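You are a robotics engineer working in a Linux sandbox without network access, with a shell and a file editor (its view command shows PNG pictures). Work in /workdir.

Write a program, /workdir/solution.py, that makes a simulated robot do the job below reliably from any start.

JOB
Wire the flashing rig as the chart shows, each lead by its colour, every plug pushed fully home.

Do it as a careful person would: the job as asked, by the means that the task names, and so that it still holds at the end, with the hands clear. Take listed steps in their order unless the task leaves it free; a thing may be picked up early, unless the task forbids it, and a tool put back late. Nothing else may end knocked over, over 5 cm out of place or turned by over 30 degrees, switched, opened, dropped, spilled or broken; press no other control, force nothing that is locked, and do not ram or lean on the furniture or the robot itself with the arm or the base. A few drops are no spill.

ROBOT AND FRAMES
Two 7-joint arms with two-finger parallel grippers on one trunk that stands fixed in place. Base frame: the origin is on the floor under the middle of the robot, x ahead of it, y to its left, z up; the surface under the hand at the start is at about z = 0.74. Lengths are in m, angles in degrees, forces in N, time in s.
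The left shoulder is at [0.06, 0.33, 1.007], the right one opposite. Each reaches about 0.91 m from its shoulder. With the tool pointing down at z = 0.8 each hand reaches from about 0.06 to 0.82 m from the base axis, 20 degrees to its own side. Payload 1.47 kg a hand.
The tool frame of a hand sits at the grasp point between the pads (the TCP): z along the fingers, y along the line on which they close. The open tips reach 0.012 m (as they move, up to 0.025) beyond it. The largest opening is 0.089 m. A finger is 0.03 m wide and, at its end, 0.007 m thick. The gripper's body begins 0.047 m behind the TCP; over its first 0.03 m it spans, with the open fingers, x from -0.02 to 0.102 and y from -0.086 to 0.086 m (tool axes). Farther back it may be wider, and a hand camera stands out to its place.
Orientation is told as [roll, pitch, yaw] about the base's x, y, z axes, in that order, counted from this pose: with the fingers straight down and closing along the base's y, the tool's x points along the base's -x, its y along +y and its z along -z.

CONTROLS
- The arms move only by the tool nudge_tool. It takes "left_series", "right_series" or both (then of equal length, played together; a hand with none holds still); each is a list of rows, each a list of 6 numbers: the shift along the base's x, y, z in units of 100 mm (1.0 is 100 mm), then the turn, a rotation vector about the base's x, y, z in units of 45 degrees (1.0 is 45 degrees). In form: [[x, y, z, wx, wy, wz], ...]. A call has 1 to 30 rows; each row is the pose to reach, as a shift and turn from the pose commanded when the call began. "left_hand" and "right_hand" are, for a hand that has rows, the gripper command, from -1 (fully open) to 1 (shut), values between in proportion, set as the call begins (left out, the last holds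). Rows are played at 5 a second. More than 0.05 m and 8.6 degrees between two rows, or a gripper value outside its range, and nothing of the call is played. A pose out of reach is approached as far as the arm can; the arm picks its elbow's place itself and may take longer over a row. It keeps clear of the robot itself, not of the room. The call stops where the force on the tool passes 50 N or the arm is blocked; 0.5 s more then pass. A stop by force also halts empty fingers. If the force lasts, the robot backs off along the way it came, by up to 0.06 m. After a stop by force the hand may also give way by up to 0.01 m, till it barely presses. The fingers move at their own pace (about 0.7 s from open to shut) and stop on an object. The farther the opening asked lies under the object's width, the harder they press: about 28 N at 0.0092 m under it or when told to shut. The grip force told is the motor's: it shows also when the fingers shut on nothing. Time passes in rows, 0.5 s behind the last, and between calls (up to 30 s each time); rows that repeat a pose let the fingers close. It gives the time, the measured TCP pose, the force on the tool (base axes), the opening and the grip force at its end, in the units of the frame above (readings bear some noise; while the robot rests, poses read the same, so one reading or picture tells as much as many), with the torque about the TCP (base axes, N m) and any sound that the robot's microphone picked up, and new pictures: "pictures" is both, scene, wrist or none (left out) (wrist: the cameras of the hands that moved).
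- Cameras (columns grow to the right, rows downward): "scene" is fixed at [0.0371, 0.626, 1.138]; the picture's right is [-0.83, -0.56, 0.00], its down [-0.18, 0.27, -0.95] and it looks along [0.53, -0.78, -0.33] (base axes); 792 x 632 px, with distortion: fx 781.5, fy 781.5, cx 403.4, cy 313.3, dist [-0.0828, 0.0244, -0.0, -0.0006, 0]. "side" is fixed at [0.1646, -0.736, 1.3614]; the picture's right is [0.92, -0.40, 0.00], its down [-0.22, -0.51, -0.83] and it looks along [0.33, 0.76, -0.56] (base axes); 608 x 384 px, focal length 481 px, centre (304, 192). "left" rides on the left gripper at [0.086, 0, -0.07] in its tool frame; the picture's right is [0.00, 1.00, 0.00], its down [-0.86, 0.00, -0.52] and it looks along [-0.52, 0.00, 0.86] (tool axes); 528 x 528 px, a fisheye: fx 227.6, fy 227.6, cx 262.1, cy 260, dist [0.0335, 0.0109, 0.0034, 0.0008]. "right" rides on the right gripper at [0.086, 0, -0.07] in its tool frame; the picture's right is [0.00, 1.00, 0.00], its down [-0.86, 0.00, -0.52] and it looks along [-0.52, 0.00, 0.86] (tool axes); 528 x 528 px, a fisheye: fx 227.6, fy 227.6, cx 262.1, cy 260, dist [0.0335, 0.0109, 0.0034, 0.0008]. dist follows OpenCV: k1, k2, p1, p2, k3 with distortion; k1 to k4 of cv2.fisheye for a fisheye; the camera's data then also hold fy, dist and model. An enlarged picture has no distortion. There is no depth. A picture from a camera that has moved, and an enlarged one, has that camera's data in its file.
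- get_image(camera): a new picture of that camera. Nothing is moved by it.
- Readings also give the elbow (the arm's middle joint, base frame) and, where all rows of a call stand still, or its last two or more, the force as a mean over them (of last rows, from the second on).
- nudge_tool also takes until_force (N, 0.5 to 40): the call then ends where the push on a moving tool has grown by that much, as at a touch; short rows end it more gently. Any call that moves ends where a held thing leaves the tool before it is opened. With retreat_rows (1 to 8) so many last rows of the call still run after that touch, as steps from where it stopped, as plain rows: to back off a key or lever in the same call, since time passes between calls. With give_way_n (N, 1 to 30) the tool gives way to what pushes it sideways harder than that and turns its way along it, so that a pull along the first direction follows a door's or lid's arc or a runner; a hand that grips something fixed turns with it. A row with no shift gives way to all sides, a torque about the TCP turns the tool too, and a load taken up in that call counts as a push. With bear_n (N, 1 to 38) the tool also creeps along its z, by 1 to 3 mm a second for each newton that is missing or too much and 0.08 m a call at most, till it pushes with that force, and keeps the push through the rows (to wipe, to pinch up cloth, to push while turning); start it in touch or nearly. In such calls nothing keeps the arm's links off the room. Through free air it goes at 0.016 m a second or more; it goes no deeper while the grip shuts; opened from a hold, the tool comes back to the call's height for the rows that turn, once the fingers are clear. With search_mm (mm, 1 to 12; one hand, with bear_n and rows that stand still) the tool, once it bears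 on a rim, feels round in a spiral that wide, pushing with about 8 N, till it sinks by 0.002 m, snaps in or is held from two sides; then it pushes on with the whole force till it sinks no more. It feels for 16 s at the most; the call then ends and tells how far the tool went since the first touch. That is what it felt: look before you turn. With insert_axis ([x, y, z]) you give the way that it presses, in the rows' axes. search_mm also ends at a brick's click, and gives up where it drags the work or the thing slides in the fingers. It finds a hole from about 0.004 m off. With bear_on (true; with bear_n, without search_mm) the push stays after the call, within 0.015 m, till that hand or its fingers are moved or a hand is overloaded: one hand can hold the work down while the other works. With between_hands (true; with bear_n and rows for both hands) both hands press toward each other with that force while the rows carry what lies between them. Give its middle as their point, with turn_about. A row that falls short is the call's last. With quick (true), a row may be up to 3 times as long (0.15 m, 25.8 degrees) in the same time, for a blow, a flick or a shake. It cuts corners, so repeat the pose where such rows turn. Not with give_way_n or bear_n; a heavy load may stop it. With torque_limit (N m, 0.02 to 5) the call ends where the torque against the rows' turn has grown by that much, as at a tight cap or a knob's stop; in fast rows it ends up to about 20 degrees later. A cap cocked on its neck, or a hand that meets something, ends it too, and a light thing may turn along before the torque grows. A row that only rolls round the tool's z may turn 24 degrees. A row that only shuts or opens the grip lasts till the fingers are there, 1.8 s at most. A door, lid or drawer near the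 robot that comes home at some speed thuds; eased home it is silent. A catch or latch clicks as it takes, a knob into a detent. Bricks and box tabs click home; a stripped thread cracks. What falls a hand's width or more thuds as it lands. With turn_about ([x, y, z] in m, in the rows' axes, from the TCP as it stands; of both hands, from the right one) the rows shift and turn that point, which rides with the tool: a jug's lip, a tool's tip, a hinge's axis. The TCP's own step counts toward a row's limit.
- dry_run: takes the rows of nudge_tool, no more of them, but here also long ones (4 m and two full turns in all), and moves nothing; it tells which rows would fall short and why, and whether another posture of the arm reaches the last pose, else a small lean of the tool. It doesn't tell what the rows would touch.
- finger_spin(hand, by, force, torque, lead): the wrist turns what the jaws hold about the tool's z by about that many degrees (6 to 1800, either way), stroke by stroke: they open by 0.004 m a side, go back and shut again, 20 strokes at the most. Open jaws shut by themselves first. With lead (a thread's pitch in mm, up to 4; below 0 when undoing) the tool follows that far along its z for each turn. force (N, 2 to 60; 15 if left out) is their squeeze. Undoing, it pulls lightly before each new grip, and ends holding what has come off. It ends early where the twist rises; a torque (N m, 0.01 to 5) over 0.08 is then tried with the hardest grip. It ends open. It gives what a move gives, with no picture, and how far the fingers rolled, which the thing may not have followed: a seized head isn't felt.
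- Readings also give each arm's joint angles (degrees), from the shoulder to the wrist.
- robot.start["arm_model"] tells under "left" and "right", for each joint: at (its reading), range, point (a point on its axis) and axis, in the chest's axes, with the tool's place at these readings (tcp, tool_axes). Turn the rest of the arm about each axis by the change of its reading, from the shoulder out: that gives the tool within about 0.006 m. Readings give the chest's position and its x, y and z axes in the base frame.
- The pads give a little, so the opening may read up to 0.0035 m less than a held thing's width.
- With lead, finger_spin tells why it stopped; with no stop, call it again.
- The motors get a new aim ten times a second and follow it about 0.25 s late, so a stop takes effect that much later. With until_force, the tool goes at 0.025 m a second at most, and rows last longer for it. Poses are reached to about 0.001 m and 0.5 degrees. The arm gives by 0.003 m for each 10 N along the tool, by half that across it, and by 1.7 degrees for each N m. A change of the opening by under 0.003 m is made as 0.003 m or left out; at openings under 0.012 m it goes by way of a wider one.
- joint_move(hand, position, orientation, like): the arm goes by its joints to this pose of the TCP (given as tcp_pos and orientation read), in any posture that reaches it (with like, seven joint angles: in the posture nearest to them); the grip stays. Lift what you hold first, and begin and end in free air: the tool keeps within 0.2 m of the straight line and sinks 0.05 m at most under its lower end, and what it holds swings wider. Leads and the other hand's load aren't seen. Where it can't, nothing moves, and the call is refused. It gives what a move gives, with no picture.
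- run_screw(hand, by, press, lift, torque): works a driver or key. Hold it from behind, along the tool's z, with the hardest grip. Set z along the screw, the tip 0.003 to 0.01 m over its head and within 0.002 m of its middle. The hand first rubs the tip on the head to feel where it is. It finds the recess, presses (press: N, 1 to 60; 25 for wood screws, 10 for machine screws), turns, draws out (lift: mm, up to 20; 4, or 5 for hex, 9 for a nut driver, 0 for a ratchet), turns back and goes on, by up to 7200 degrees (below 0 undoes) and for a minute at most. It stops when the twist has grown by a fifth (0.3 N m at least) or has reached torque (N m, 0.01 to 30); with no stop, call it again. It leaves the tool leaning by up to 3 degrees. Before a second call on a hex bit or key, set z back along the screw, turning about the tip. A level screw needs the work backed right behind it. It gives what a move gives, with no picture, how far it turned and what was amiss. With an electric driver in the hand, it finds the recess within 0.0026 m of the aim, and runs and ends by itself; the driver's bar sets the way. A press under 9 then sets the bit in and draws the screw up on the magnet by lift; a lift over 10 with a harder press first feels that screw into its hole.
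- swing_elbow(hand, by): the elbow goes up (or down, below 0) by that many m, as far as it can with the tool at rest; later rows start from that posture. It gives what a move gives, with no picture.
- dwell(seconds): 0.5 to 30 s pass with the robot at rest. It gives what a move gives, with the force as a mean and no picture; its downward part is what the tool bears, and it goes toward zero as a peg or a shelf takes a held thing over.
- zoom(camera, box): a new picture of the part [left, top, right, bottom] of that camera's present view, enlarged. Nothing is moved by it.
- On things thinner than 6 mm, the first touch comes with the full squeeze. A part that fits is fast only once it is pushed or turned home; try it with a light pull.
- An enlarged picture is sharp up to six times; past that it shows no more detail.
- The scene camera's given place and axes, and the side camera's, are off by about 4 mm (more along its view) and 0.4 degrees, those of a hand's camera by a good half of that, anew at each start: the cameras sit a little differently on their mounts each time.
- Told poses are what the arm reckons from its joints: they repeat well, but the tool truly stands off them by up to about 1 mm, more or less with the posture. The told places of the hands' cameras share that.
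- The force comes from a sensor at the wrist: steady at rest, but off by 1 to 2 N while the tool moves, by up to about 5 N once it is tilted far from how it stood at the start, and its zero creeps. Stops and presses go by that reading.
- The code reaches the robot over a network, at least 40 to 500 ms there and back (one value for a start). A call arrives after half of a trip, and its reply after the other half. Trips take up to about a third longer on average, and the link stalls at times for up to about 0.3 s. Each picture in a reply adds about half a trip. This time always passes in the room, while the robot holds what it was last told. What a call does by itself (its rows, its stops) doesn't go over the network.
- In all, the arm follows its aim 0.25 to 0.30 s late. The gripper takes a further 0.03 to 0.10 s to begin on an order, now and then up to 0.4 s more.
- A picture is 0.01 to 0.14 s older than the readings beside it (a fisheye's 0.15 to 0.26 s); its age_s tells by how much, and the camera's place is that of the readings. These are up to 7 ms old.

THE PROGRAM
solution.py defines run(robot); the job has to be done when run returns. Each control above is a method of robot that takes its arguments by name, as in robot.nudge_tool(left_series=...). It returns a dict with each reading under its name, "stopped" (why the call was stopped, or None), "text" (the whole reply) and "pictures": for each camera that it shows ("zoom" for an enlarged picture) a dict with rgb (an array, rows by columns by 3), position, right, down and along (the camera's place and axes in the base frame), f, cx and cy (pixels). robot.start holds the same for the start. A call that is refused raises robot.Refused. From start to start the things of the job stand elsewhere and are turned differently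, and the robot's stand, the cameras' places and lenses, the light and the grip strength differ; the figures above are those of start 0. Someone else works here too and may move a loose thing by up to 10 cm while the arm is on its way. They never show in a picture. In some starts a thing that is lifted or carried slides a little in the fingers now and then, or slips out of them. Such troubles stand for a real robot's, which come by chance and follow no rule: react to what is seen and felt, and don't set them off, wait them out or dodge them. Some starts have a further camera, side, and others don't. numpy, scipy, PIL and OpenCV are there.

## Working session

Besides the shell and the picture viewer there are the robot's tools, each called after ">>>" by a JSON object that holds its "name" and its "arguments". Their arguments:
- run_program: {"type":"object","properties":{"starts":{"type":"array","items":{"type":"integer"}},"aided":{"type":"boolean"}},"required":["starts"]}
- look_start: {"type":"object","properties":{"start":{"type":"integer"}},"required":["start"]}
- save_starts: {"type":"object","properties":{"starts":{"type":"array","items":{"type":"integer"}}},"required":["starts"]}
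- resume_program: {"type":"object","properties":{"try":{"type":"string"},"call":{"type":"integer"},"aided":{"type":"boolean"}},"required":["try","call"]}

Start 0 reads:
time_s: 0.0
left_tcp_pos: [0.4568, 0.0749, 1.019]
left_orientation: [0.0, 0.0, 0.0]
left_force: [0.0, 0.0, 0.0]
left_wrist_torque: [0.0, 0.0, 0.0]
left_grip_width: 0.0889
left_gripper_force: 0.0
left_joint angles: [28.9, -1.2, 3.8, 109.7, 0.1, 71.5, -147.3]
left_elbow: [0.0992, 0.305, 1.301]
right_tcp_pos: [0.41, -0.214, 1.0591]
right_orientation: [0.2, 0.0, 0.0]
right_force: [0.0, 0.0, 0.0]
right_wrist_torque: [0.0, 0.0, 0.0]
right_grip_width: 0.0889
right_gripper_force: 0.0
right_joint angles: [78.8, -34.5, -45.6, 121.9, -23.9, 84.2, -138.8]
right_elbow: [0.0711, -0.471, 1.269]
chest position: [0.0, -0.0001, 1.0072]
chest axes: [[1.0, 0.0004, 0.0], [-0.0004, 1.0, 0.0], [0.0, 0.0, 1.0]]
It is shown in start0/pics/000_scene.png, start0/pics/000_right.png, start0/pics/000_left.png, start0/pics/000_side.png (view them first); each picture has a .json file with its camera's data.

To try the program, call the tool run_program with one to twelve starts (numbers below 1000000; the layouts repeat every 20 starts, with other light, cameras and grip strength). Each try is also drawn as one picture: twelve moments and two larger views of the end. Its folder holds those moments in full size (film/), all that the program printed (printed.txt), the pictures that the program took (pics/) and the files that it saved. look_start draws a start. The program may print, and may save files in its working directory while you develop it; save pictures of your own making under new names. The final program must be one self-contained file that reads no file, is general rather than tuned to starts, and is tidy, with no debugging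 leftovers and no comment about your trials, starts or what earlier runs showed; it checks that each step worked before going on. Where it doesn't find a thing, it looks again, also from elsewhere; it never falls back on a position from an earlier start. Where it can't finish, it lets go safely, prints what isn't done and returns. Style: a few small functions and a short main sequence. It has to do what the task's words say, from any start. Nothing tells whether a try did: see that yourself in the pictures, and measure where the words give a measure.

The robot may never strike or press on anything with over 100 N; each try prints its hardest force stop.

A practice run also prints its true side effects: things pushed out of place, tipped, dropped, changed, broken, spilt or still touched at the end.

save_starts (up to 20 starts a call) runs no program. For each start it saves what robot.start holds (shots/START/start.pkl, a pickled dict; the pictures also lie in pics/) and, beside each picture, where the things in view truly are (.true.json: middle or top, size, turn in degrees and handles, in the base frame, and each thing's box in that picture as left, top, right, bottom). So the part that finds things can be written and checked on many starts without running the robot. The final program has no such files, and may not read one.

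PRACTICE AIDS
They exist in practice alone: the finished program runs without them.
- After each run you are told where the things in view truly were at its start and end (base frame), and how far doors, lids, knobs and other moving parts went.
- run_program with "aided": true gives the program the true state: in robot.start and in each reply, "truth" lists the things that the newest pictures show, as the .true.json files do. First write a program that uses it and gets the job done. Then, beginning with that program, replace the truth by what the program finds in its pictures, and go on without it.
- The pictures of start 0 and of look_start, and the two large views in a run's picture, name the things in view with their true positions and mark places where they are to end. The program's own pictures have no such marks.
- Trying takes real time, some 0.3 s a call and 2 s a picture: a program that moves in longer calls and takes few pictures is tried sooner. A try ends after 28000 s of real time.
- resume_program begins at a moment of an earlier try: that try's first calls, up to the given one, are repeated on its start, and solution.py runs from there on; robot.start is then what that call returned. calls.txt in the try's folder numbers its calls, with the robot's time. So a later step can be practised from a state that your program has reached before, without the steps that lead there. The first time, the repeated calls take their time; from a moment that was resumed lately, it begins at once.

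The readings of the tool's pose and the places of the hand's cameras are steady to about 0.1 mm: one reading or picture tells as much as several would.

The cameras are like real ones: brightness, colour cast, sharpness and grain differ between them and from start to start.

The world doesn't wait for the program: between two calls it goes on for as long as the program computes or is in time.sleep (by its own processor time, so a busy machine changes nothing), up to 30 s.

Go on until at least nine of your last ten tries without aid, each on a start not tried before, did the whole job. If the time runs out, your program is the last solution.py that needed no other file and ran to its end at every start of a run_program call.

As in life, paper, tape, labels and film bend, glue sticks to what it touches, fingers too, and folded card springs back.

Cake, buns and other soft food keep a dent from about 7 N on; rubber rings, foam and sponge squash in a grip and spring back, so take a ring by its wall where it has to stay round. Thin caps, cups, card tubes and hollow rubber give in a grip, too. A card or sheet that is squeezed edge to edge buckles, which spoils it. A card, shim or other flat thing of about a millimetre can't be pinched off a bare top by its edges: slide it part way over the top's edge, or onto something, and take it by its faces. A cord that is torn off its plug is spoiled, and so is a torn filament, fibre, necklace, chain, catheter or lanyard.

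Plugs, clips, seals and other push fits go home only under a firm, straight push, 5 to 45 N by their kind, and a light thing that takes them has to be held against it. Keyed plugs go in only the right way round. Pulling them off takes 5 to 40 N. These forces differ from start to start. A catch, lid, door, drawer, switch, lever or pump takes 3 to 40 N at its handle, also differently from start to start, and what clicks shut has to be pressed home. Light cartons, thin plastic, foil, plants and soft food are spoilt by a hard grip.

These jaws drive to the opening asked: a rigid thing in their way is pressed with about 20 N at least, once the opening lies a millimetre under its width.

```bash
cd /workdir; ls -laR . | head -50; for f in start0/pics/*.json; do echo $f; cat $f; echo; done; nproc; free -g; python3 -V; pip list 2>/dev/null
```

```text
.:
total 16
drwxr-xr-x  4 agent agent 4096 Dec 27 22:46 .
drwxr-xr-x 22 root  root  4096 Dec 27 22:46 ..
drwxr-xr-x  2 agent agent 4096 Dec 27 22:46 pics
drwxr-xr-x  3 agent agent 4096 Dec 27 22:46 start0

./pics:
total 8
drwxr-xr-x 2 agent agent 4096 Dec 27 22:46 .
drwxr-xr-x 4 agent agent 4096 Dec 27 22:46 ..

./start0:
total 12
drwxr-xr-x 3 agent agent 4096 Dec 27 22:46 .
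drwxr-xr-x 4 agent agent 4096 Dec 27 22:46 ..
drwxr-xr-x 2 agent agent 4096 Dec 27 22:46 pics

./start0/pics:
total 1904
drwxr-xr-x 2 agent agent   4096 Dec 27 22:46 .
drwxr-xr-x 3 agent agent   4096 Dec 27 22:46 ..
-rw-r--r-- 1 agent agent    268 Jan  1  1970 000_left.json
-rw-r--r-- 1 agent agent 379497 Jan  1  1970 000_left.png
-rw-r--r-- 1 agent agent    272 Jan  1  1970 000_right.json
-rw-r--r-- 1 agent agent 380082 Jan  1  1970 000_right.png
-rw-r--r-- 1 agent agent    273 Jan  1  1970 000_scene.json
-rw-r--r-- 1 agent agent 750113 Jan  1  1970 000_scene.png
-rw-r--r-- 1 agent agent    197 Jan  1  1970 000_side.json
-rw-r--r-- 1 agent agent 405510 Jan  1  1970 000_side.png
start0/pics/000_left.json
{"position": [0.3702, 0.0747, 1.0894], "right": [-0.002, 1.0, 0.0012], "down": [0.8559, 0.0011, 0.5171], "along": [0.5171, 0.002, -0.8559], "f": 227.6, "cx": 262.1, "cy": 260.0, "fy": 227.6, "dist": [0.0335, 0.0109, 0.0034, 0.0008], "model": "fisheye", "age_s": 0.224}
start0/pics/000_right.json
{"position": [0.3243, -0.2148, 1.1287], "right": [-0.0019, 1.0, 0.0039], "down": [0.8556, -0.0003, 0.5177], "along": [0.5177, 0.0043, -0.8556], "f": 227.6, "cx": 262.1, "cy": 260.0, "fy": 227.6, "dist": [0.0335, 0.0109, 0.0034, 0.0008], "model": "fisheye", "age_s": 0.226}
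start0/pics/000_scene.json
{"position": [0.0371, 0.626, 1.138], "right": [-0.827, -0.5621, 0.0], "down": [-0.1827, 0.2689, -0.9457], "along": [0.5316, -0.7821, -0.3251], "f": 781.5, "cx": 403.4, "cy": 313.3, "fy": 781.5, "dist": [-0.0828, 0.0244, -0.0, -0.0006, 0], "model": "radial", "age_s": 0.059}
start0/pics/000_side.json
{"position": [0.1646, -0.736, 1.3614], "right": [0.9169, -0.3992, 0.0], "down": [-0.2232, -0.5126, -0.8291], "along": [0.331, 0.7602, -0.5591], "f": 481.3, "cx": 304.0, "cy": 192.0, "age_s": 0.054}
2
               total        used        free      shared  buff/cache   available
Mem:               3           0           3           0           0           3
Swap:              0           0           0
Python 3.13.15
```

View /workdir/start0/pics/000_scene.png

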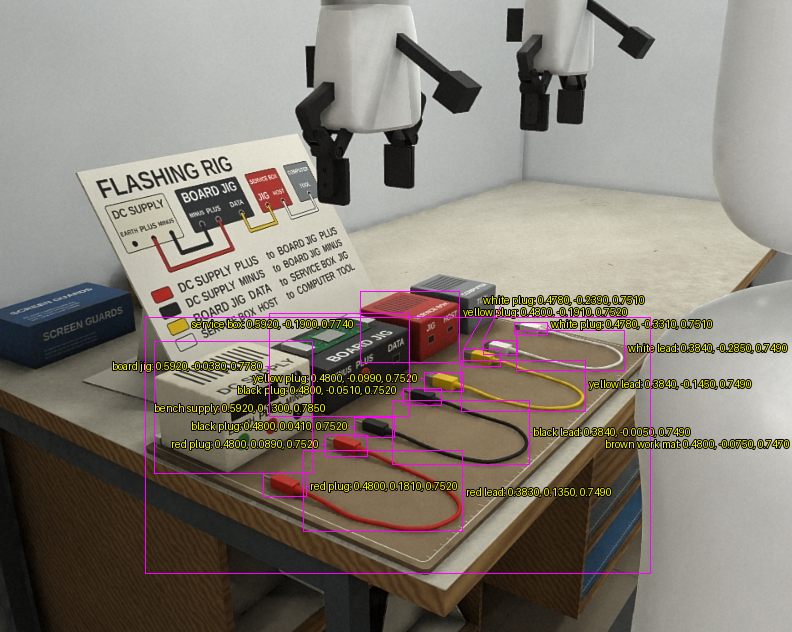

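View /workdir/start0/pics/000_right.png

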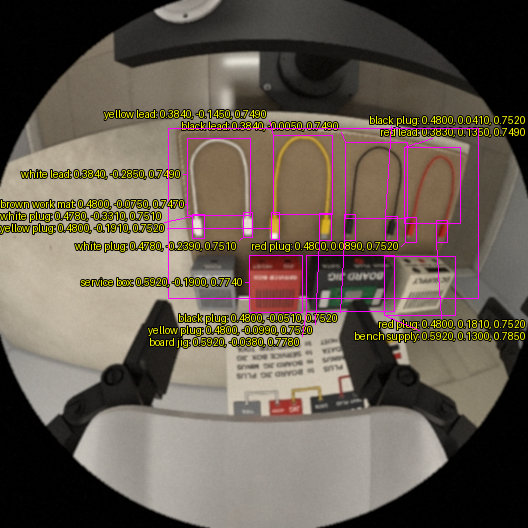

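View /workdir/start0/pics/000_left.png

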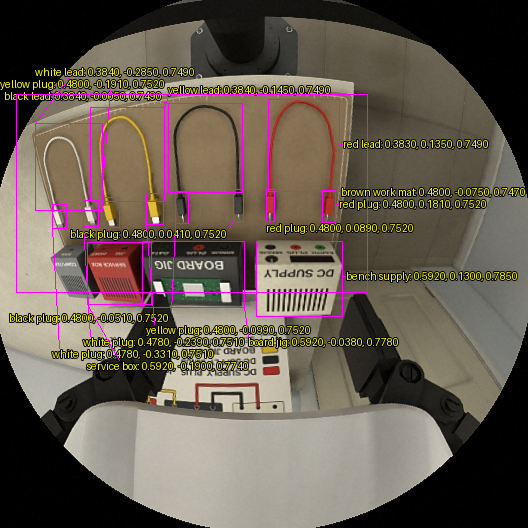

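View /workdir/start0/pics/000_side.png

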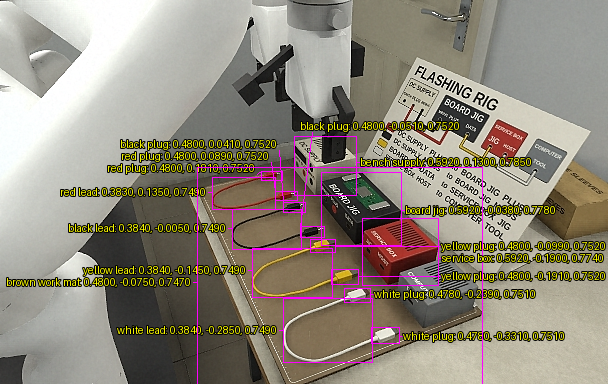

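>>> {"name": "save_starts", "arguments": {"starts": [0,1,2,3,4,5,6,7,8,9,10,11,12,13,14,15,16,17,18,19]}}

```text
shots/0: start.pkl, pics/000_scene.true.json, pics/000_right.true.json, pics/000_left.true.json, pics/000_side.true.json
shots/1: start.pkl, pics/000_scene.true.json, pics/000_right.true.json, pics/000_left.true.json, pics/000_side.true.json
shots/2: start.pkl, pics/000_scene.true.json, pics/000_right.true.json, pics/000_left.true.json, pics/000_side.true.json
shots/3: start.pkl, pics/000_scene.true.json, pics/000_right.true.json, pics/000_left.true.json, pics/000_side.true.json
shots/4: start.pkl, pics/000_scene.true.json, pics/000_right.true.json, pics/000_left.true.json, pics/000_side.true.json
shots/5: start.pkl, pics/000_scene.true.json, pics/000_right.true.json, pics/000_left.true.json, pics/000_side.true.json
shots/6: start.pkl, pics/000_scene.true.json, pics/000_right.true.json, pics/000_left.true.json, pics/000_side.true.json
shots/7: start.pkl, pics/000_scene.true.json, pics/000_right.true.json, pics/000_left.true.json, pics/000_side.true.json
shots/8: start.pkl, pics/000_scene.true.json, pics/000_right.true.json, pics/000_left.true.json, pics/000_side.true.json
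shots/9: start.pkl, pics/000_scene.true.json, pics/000_right.true.json, pics/000_left.true.json, pics/000_side.true.json
shots/10: start.pkl, pics/000_scene.true.json, pics/000_right.true.json, pics/000_left.true.json, pics/000_side.true.json
shots/11: start.pkl, pics/000_scene.true.json, pics/000_right.true.json, pics/000_left.true.json, pics/000_side.true.json
shots/12: start.pkl, pics/000_scene.true.json, pics/000_right.true.json, pics/000_left.true.json, pics/000_side.true.json
shots/13: start.pkl, pics/000_scene.true.json, pics/000_right.true.json, pics/000_left.true.json, pics/000_side.true.json
shots/14: start.pkl, pics/000_scene.true.json, pics/000_right.true.json, pics/000_left.true.json, pics/000_side.true.json
shots/15: start.pkl, pics/000_scene.true.json, pics/000_right.true.json, pics/000_left.true.json, pics/000_side.true.json
shots/16: start.pkl, pics/000_scene.true.json, pics/000_right.true.json, pics/000_left.true.json, pics/000_side.true.json
shots/17: start.pkl, pics/000_scene.true.json, pics/000_right.true.json, pics/000_left.true.json, pics/000_side.true.json
shots/18: start.pkl, pics/000_scene.true.json, pics/000_right.true.json, pics/000_left.true.json, pics/000_side.true.json
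shots/19: start.pkl, pics/000_scene.true.json, pics/000_right.true.json, pics/000_left.true.json, pics/000_side.true.json
```

```bash
cd /workdir; ls shots/0/pics shots/1/pics; cat shots/0/pics/000_scene.true.json; echo; python3 -c "
import pickle
d=pickle.load(open('shots/0/start.pkl','rb'))
for k,v in d.items():
    if k=='pictures':
        for c,p in v.items(): print(c,{a:(b if a!='rgb' else b.shape) for a,b in p.items()})
    else: print(k,':',v)
import cv2,scipy,numpy,PIL; print(cv2.__version__,scipy.__version__,numpy.__version__,PIL.__version__)
"; python3 -c "import matplotlib"; python3 -c "import torch"; python3 -c "import sklearn"; python3 -c "import mujoco"; fc-list | head; which gcc
```

```text
shots/0/pics:
000_left.json
000_left.png
000_left.true.json
000_right.json
000_right.png
000_right.true.json
000_scene.json
000_scene.png
000_scene.true.json
000_side.json
000_side.png
000_side.true.json

shots/1/pics:
000_left.json
000_left.png
000_left.true.json
000_right.json
000_right.png
000_right.true.json
000_scene.json
000_scene.png
000_scene.true.json
000_side.json
000_side.png
000_side.true.json
{"time_s": 0.0, "things": [{"name": "red lead", "centre": [0.383, 0.135, 0.749], "corners": [[0.337, 0.161, 0.748], [0.332, 0.111, 0.748], [0.456, 0.089, 0.752], [0.456, 0.181, 0.752]], "top_z": 0.752, "box": [303, 450, 462, 531]}, {"name": "red plug", "centre": [0.48, 0.181, 0.752], "size": [0.012, 0.012, 0.052], "yaw": -90.0, "tilt": 90, "foot_top_z": [0.746, 0.758], "box": [263, 473, 306, 496]}, {"name": "red plug", "centre": [0.48, 0.089, 0.752], "size": [0.012, 0.012, 0.052], "yaw": -90.0, "tilt": 90, "foot_top_z": [0.746, 0.758], "box": [325, 435, 367, 456]}, {"name": "black lead", "centre": [0.384, -0.005, 0.749], "corners": [[0.343, 0.029, 0.748], [0.343, -0.038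, 0.748], [0.456, -0.051, 0.752], [0.456, 0.041, 0.752]], "top_z": 0.752, "box": [392, 400, 529, 464]}, {"name": "black plug", "centre": [0.48, 0.041, 0.752], "size": [0.012, 0.012, 0.052], "yaw": -90.0, "tilt": 90, "foot_top_z": [0.746, 0.758], "box": [354, 417, 394, 437]}, {"name": "black plug", "centre": [0.48, -0.051, 0.752], "size": [0.012, 0.012, 0.052], "yaw": -90.0, "tilt": 90, "foot_top_z": [0.746, 0.758], "box": [403, 388, 441, 405]}, {"name": "yellow lead", "centre": [0.384, -0.145, 0.749], "corners": [[0.334, -0.123, 0.748], [0.333, -0.168, 0.748], [0.456, -0.191, 0.752], [0.456, -0.099, 0.752]], "top_z": 0.753, "box": [461, 360, 585, 411]}, {"name": "yellow plug", "centre": [0.48, -0.099, 0.752], "size": [0.015, 0.013, 0.051], "yaw": -90.0, "tilt": 90, "foot_top_z": [0.746, 0.759], "box": [424, 372, 463, 391]}, {"name": "yellow plug", "centre": [0.48, -0.191, 0.752], "size": [0.015, 0.013, 0.051], "yaw": -90.0, "tilt": 90, "foot_top_z": [0.746, 0.759], "box": [463, 349, 500, 366]}, {"name": "white lead", "centre": [0.384, -0.285, 0.749], "corners": [[0.343, -0.251, 0.748], [0.343, -0.318, 0.748], [0.456, -0.331, 0.751], [0.456, -0.239, 0.751]], "top_z": 0.751, "box": [516, 330, 624, 370]}, {"name": "white plug", "centre": [0.478, -0.239, 0.751], "size": [0.016, 0.01, 0.047], "yaw": -90.0, "tilt": 90, "foot_top_z": [0.746, 0.756], "box": [483, 340, 517, 354]}, {"name": "white plug", "centre": [0.478, -0.331, 0.751], "size": [0.016, 0.01, 0.047], "yaw": -90.0, "tilt": 90, "foot_top_z": [0.746, 0.756], "box": [514, 322, 547, 334]}, {"name": "bench supply", "centre": [0.592, 0.13, 0.785], "size": [0.125, 0.1, 0.078], "yaw": -90.0, "tilt": 0, "foot_top_z": [0.746, 0.824], "box": [154, 341, 312, 473]}, {"name": "board jig", "centre": [0.592, -0.038, 0.778], "size":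 [0.16, 0.1, 0.064], "yaw": -90.0, "tilt": 0, "foot_top_z": [0.746, 0.81], "box": [269, 313, 409, 416]}, {"name": "brown work mat", "centre": [0.48, -0.075, 0.747], "size": [0.558, 0.349, 0.015], "yaw": -90.0, "tilt": 0, "foot_top_z": [0.74, 0.755], "box": [145, 317, 650, 573]}, {"name": "service box", "centre": [0.592, -0.19, 0.774], "size": [0.095, 0.1, 0.056], "yaw": -90.0, "tilt": 0, "foot_top_z": [0.746, 0.802], "box": [360, 291, 459, 362]}]}
stopped : None
text : time_s: 0.0
left_tcp_pos: [0.4568, 0.0749, 1.019]
left_orientation: [0.0, 0.0, 0.0]
left_force: [0.0, 0.0, 0.0]
left_wrist_torque: [0.0, 0.0, 0.0]
left_grip_width: 0.0889
left_gripper_force: 0.0
left_joint angles: [28.9, -1.2, 3.8, 109.7, 0.1, 71.5, -147.3]
left_elbow: [0.0992, 0.305, 1.301]
right_tcp_pos: [0.41, -0.214, 1.0591]
right_orientation: [0.2, 0.0, 0.0]
right_force: [0.0, 0.0, 0.0]
right_wrist_torque: [0.0, 0.0, 0.0]
right_grip_width: 0.0889
right_gripper_force: 0.0
right_joint angles: [78.8, -34.5, -45.6, 121.9, -23.9, 84.2, -138.8]
right_elbow: [0.0711, -0.471, 1.269]
chest position: [0.0, -0.0001, 1.0072]
chest axes: [[1.0, 0.0004, 0.0], [-0.0004, 1.0, 0.0], [0.0, 0.0, 1.0]]
time_s : 0.0
left_tcp_pos : [0.4568, 0.0749, 1.019]
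left_orientation : [0.0, 0.0, 0.0]
left_force : [0.0, 0.0, 0.0]
left_wrist_torque : [0.0, 0.0, 0.0]
left_grip_width : 0.0889
left_gripper_force : 0.0
left_joint angles : [28.9, -1.2, 3.8, 109.7, 0.1, 71.5, -147.3]
left_elbow : [0.0992, 0.305, 1.301]
right_tcp_pos : [0.41, -0.214, 1.0591]
right_orientation : [0.2, 0.0, 0.0]
right_force : [0.0, 0.0, 0.0]
right_wrist_torque : [0.0, 0.0, 0.0]
right_grip_width : 0.0889
right_gripper_force : 0.0
right_joint angles : [78.8, -34.5, -45.6, 121.9, -23.9, 84.2, -138.8]
right_elbow : [0.0711, -0.471, 1.269]
chest position : [0.0, -0.0001, 1.0072]
chest axes : [[1.0, 0.0004, 0.0], [-0.0004, 1.0, 0.0], [0.0, 0.0, 1.0]]
scene {'position': array([0.0371, 0.626 , 1.138 ]), 'right': array([-0.827 , -0.5621,  0.    ]), 'down': array([-0.1827,  0.2689, -0.9457]), 'along': array([ 0.5316, -0.7821, -0.3251]), 'f': 781.5, 'cx': 403.4, 'cy': 313.3, 'fy': 781.5, 'dist': array([-0.0828,  0.0244, -0.    , -0.0006,  0.    ]), 'model': 'radial', 'age_s': 0.059, 'rgb': (632, 792, 3)}
right {'position': array([ 0.3243, -0.2148,  1.1287]), 'right': array([-0.0019,  1.    ,  0.0039]), 'down': array([ 8.556e-01, -3.000e-04,  5.177e-01]), 'along': array([ 0.5177,  0.0043, -0.8556]), 'f': 227.6, 'cx': 262.1, 'cy': 260.0, 'fy': 227.6, 'dist': array([0.0335, 0.0109, 0.0034, 0.0008]), 'model': 'fisheye', 'age_s': 0.226, 'rgb': (528, 528, 3)}
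left {'position': array([0.3702, 0.0747, 1.0894]), 'right': array([-0.002 ,  1.    ,  0.0012]), 'down': array([0.8559, 0.0011, 0.5171]), 'along': array([ 0.5171,  0.002 , -0.8559]), 'f': 227.6, 'cx': 262.1, 'cy': 260.0, 'fy': 227.6, 'dist': array([0.0335, 0.0109, 0.0034, 0.0008]), 'model': 'fisheye', 'age_s': 0.224, 'rgb': (528, 528, 3)}
side {'position': array([ 0.1646, -0.736 ,  1.3614]), 'right': array([ 0.9169, -0.3992,  0.    ]), 'down': array([-0.2232, -0.5126, -0.8291]), 'along': array([ 0.331 ,  0.7602, -0.5591]), 'f': 481.3, 'cx': 304.0, 'cy': 192.0, 'age_s': 0.054, 'rgb': (384, 608, 3)}
arm_model : {'left': {'at': [28.9, -1.2, 3.82, 109.67, 0.07, 71.54, -147.29], 'range': [[-175.0, 175.0], [-116.0, 118.0], [-175.0, 175.0], [-3.0, 181.0], [-175.0, 175.0], [-95.0, 178.0], [-175.0, 175.0]], 'point': [[0.06, 0.33, 0.0], [0.06, 0.33, 0.0], [0.0546, 0.333, 0.2929], [0.0988, 0.3046, 0.294], [0.3928, 0.1158, 0.259], [0.3928, 0.1158, 0.259], [0.4567, 0.0747, 0.1619]], 'axis': [[0.0, 0.0, -1.0], [0.4833, 0.8755, 0.0], [0.0183, -0.0101, -0.9998], [0.5405, 0.8413, 0.0014], [-0.7982, 0.5123, 0.317], [0.5402, 0.8415, 0.0002], [0.0001, -0.0004, 1.0]], 'slides': [False, False, False, False, False, False, False], 'tcp': [0.4567, 0.0748, 0.0121], 'tool_axes': [[-1.0, -0.0002, 0.0001], [-0.0002, 1.0, 0.0004], [-0.0001, 0.0004, -1.0]]}, 'right': {'at': [78.78, -34.54, -45.61, 121.9, -23.9, 84.21, -138.8], 'range': [[-175.0, 175.0], [-116.0, 118.0], [-175.0, 175.0], [-3.0, 181.0], [-175.0, 175.0], [-95.0, 178.0], [-175.0, 175.0]], 'point': [[0.06, -0.33, 0.0], [0.06, -0.33, 0.0], [0.0277, -0.493, 0.2413], [0.0704, -0.4706, 0.2622], [0.3528, -0.2651, 0.2989], [0.3528, -0.2651, 0.2989], [0.41, -0.2148, 0.2021]], 'axis': [[0.0, 0.0, 1.0], [-0.9809, 0.1945, 0.0], [-0.1103, -0.5562, 0.8237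], [-0.5717, 0.7134, 0.4052], [0.7485, 0.6558, -0.0985], [-0.6588, 0.7523, 0.0022], [0.0004, 0.0032, -1.0]], 'slides': [False, False, False, False, False, False, False], 'tcp': [0.4101, -0.2143, 0.0523], 'tool_axes': [[-1.0, -0.0001, -0.0004], [-0.0001, 1.0, 0.0032], [0.0004, 0.0032, -1.0]]}}
4.12.0 1.16.1 2.3.5 12.3.0Traceback (most recent call last):
  File "<string>", line 1, in <module>
    import matplotlib
ModuleNotFoundError: No module named 'matplotlib'
Traceback (most recent call last):
  File "<string>", line 1, in <module>
    import torch
ModuleNotFoundError: No module named 'torch'
Traceback (most recent call last):
  File "<string>", line 1, in <module>
    import sklearn
ModuleNotFoundError: No module named 'sklearn'
bash: fc-list: command not found
which: no gcc in (/usr/local/sbin:/usr/local/bin:/usr/sbin:/usr/bin:/sbin:/bin)
```

View /workdir/shots/0/pics/000_scene.png

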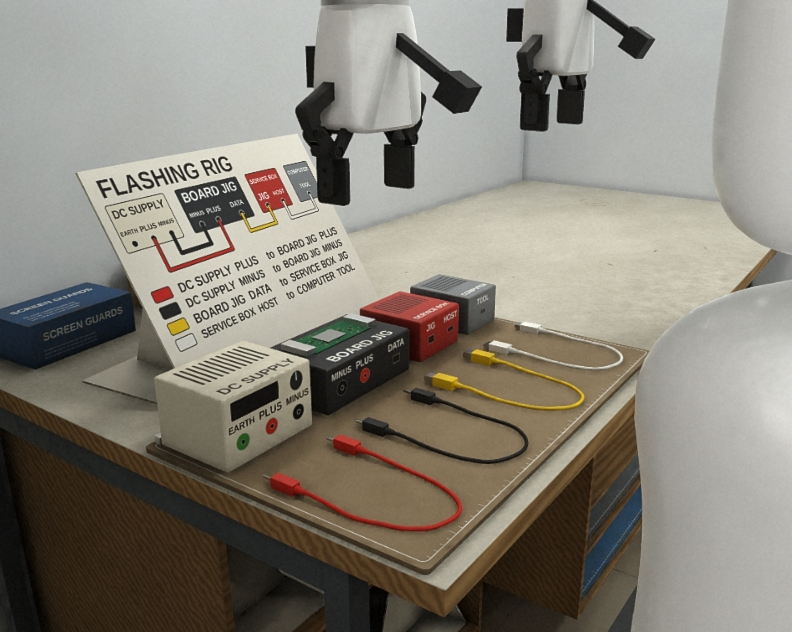

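```bash
cd /workdir; mkdir -p tmp; python3 -c "
import cv2,numpy as np
for g in range(5):
    ims=[]
    for s in range(g*4,g*4+4):
        im=cv2.imread(f'shots/{s}/pics/000_scene.png'); print(s,im.shape)
        im=cv2.resize(im,(792,632))
        cv2.putText(im,str(s),(10,30),0,1,(0,0,255),2); ims.append(im)
    cv2.imwrite(f'tmp/scene_{g}.png',np.vstack([np.hstack(ims[:2]),np.hstack(ims[2:])]))
"
```

```text
0 (632, 792, 3)
1 (632, 792, 3)
2 (632, 792, 3)
3 (632, 792, 3)
4 (632, 792, 3)
5 (632, 792, 3)
6 (632, 792, 3)
7 (632, 792, 3)
8 (632, 792, 3)
9 (632, 792, 3)
10 (632, 792, 3)
11 (632, 792, 3)
12 (632, 792, 3)
13 (632, 792, 3)
14 (632, 792, 3)
15 (632, 792, 3)
16 (632, 792, 3)
17 (632, 792, 3)
18 (632, 792, 3)
19 (632, 792, 3)
```

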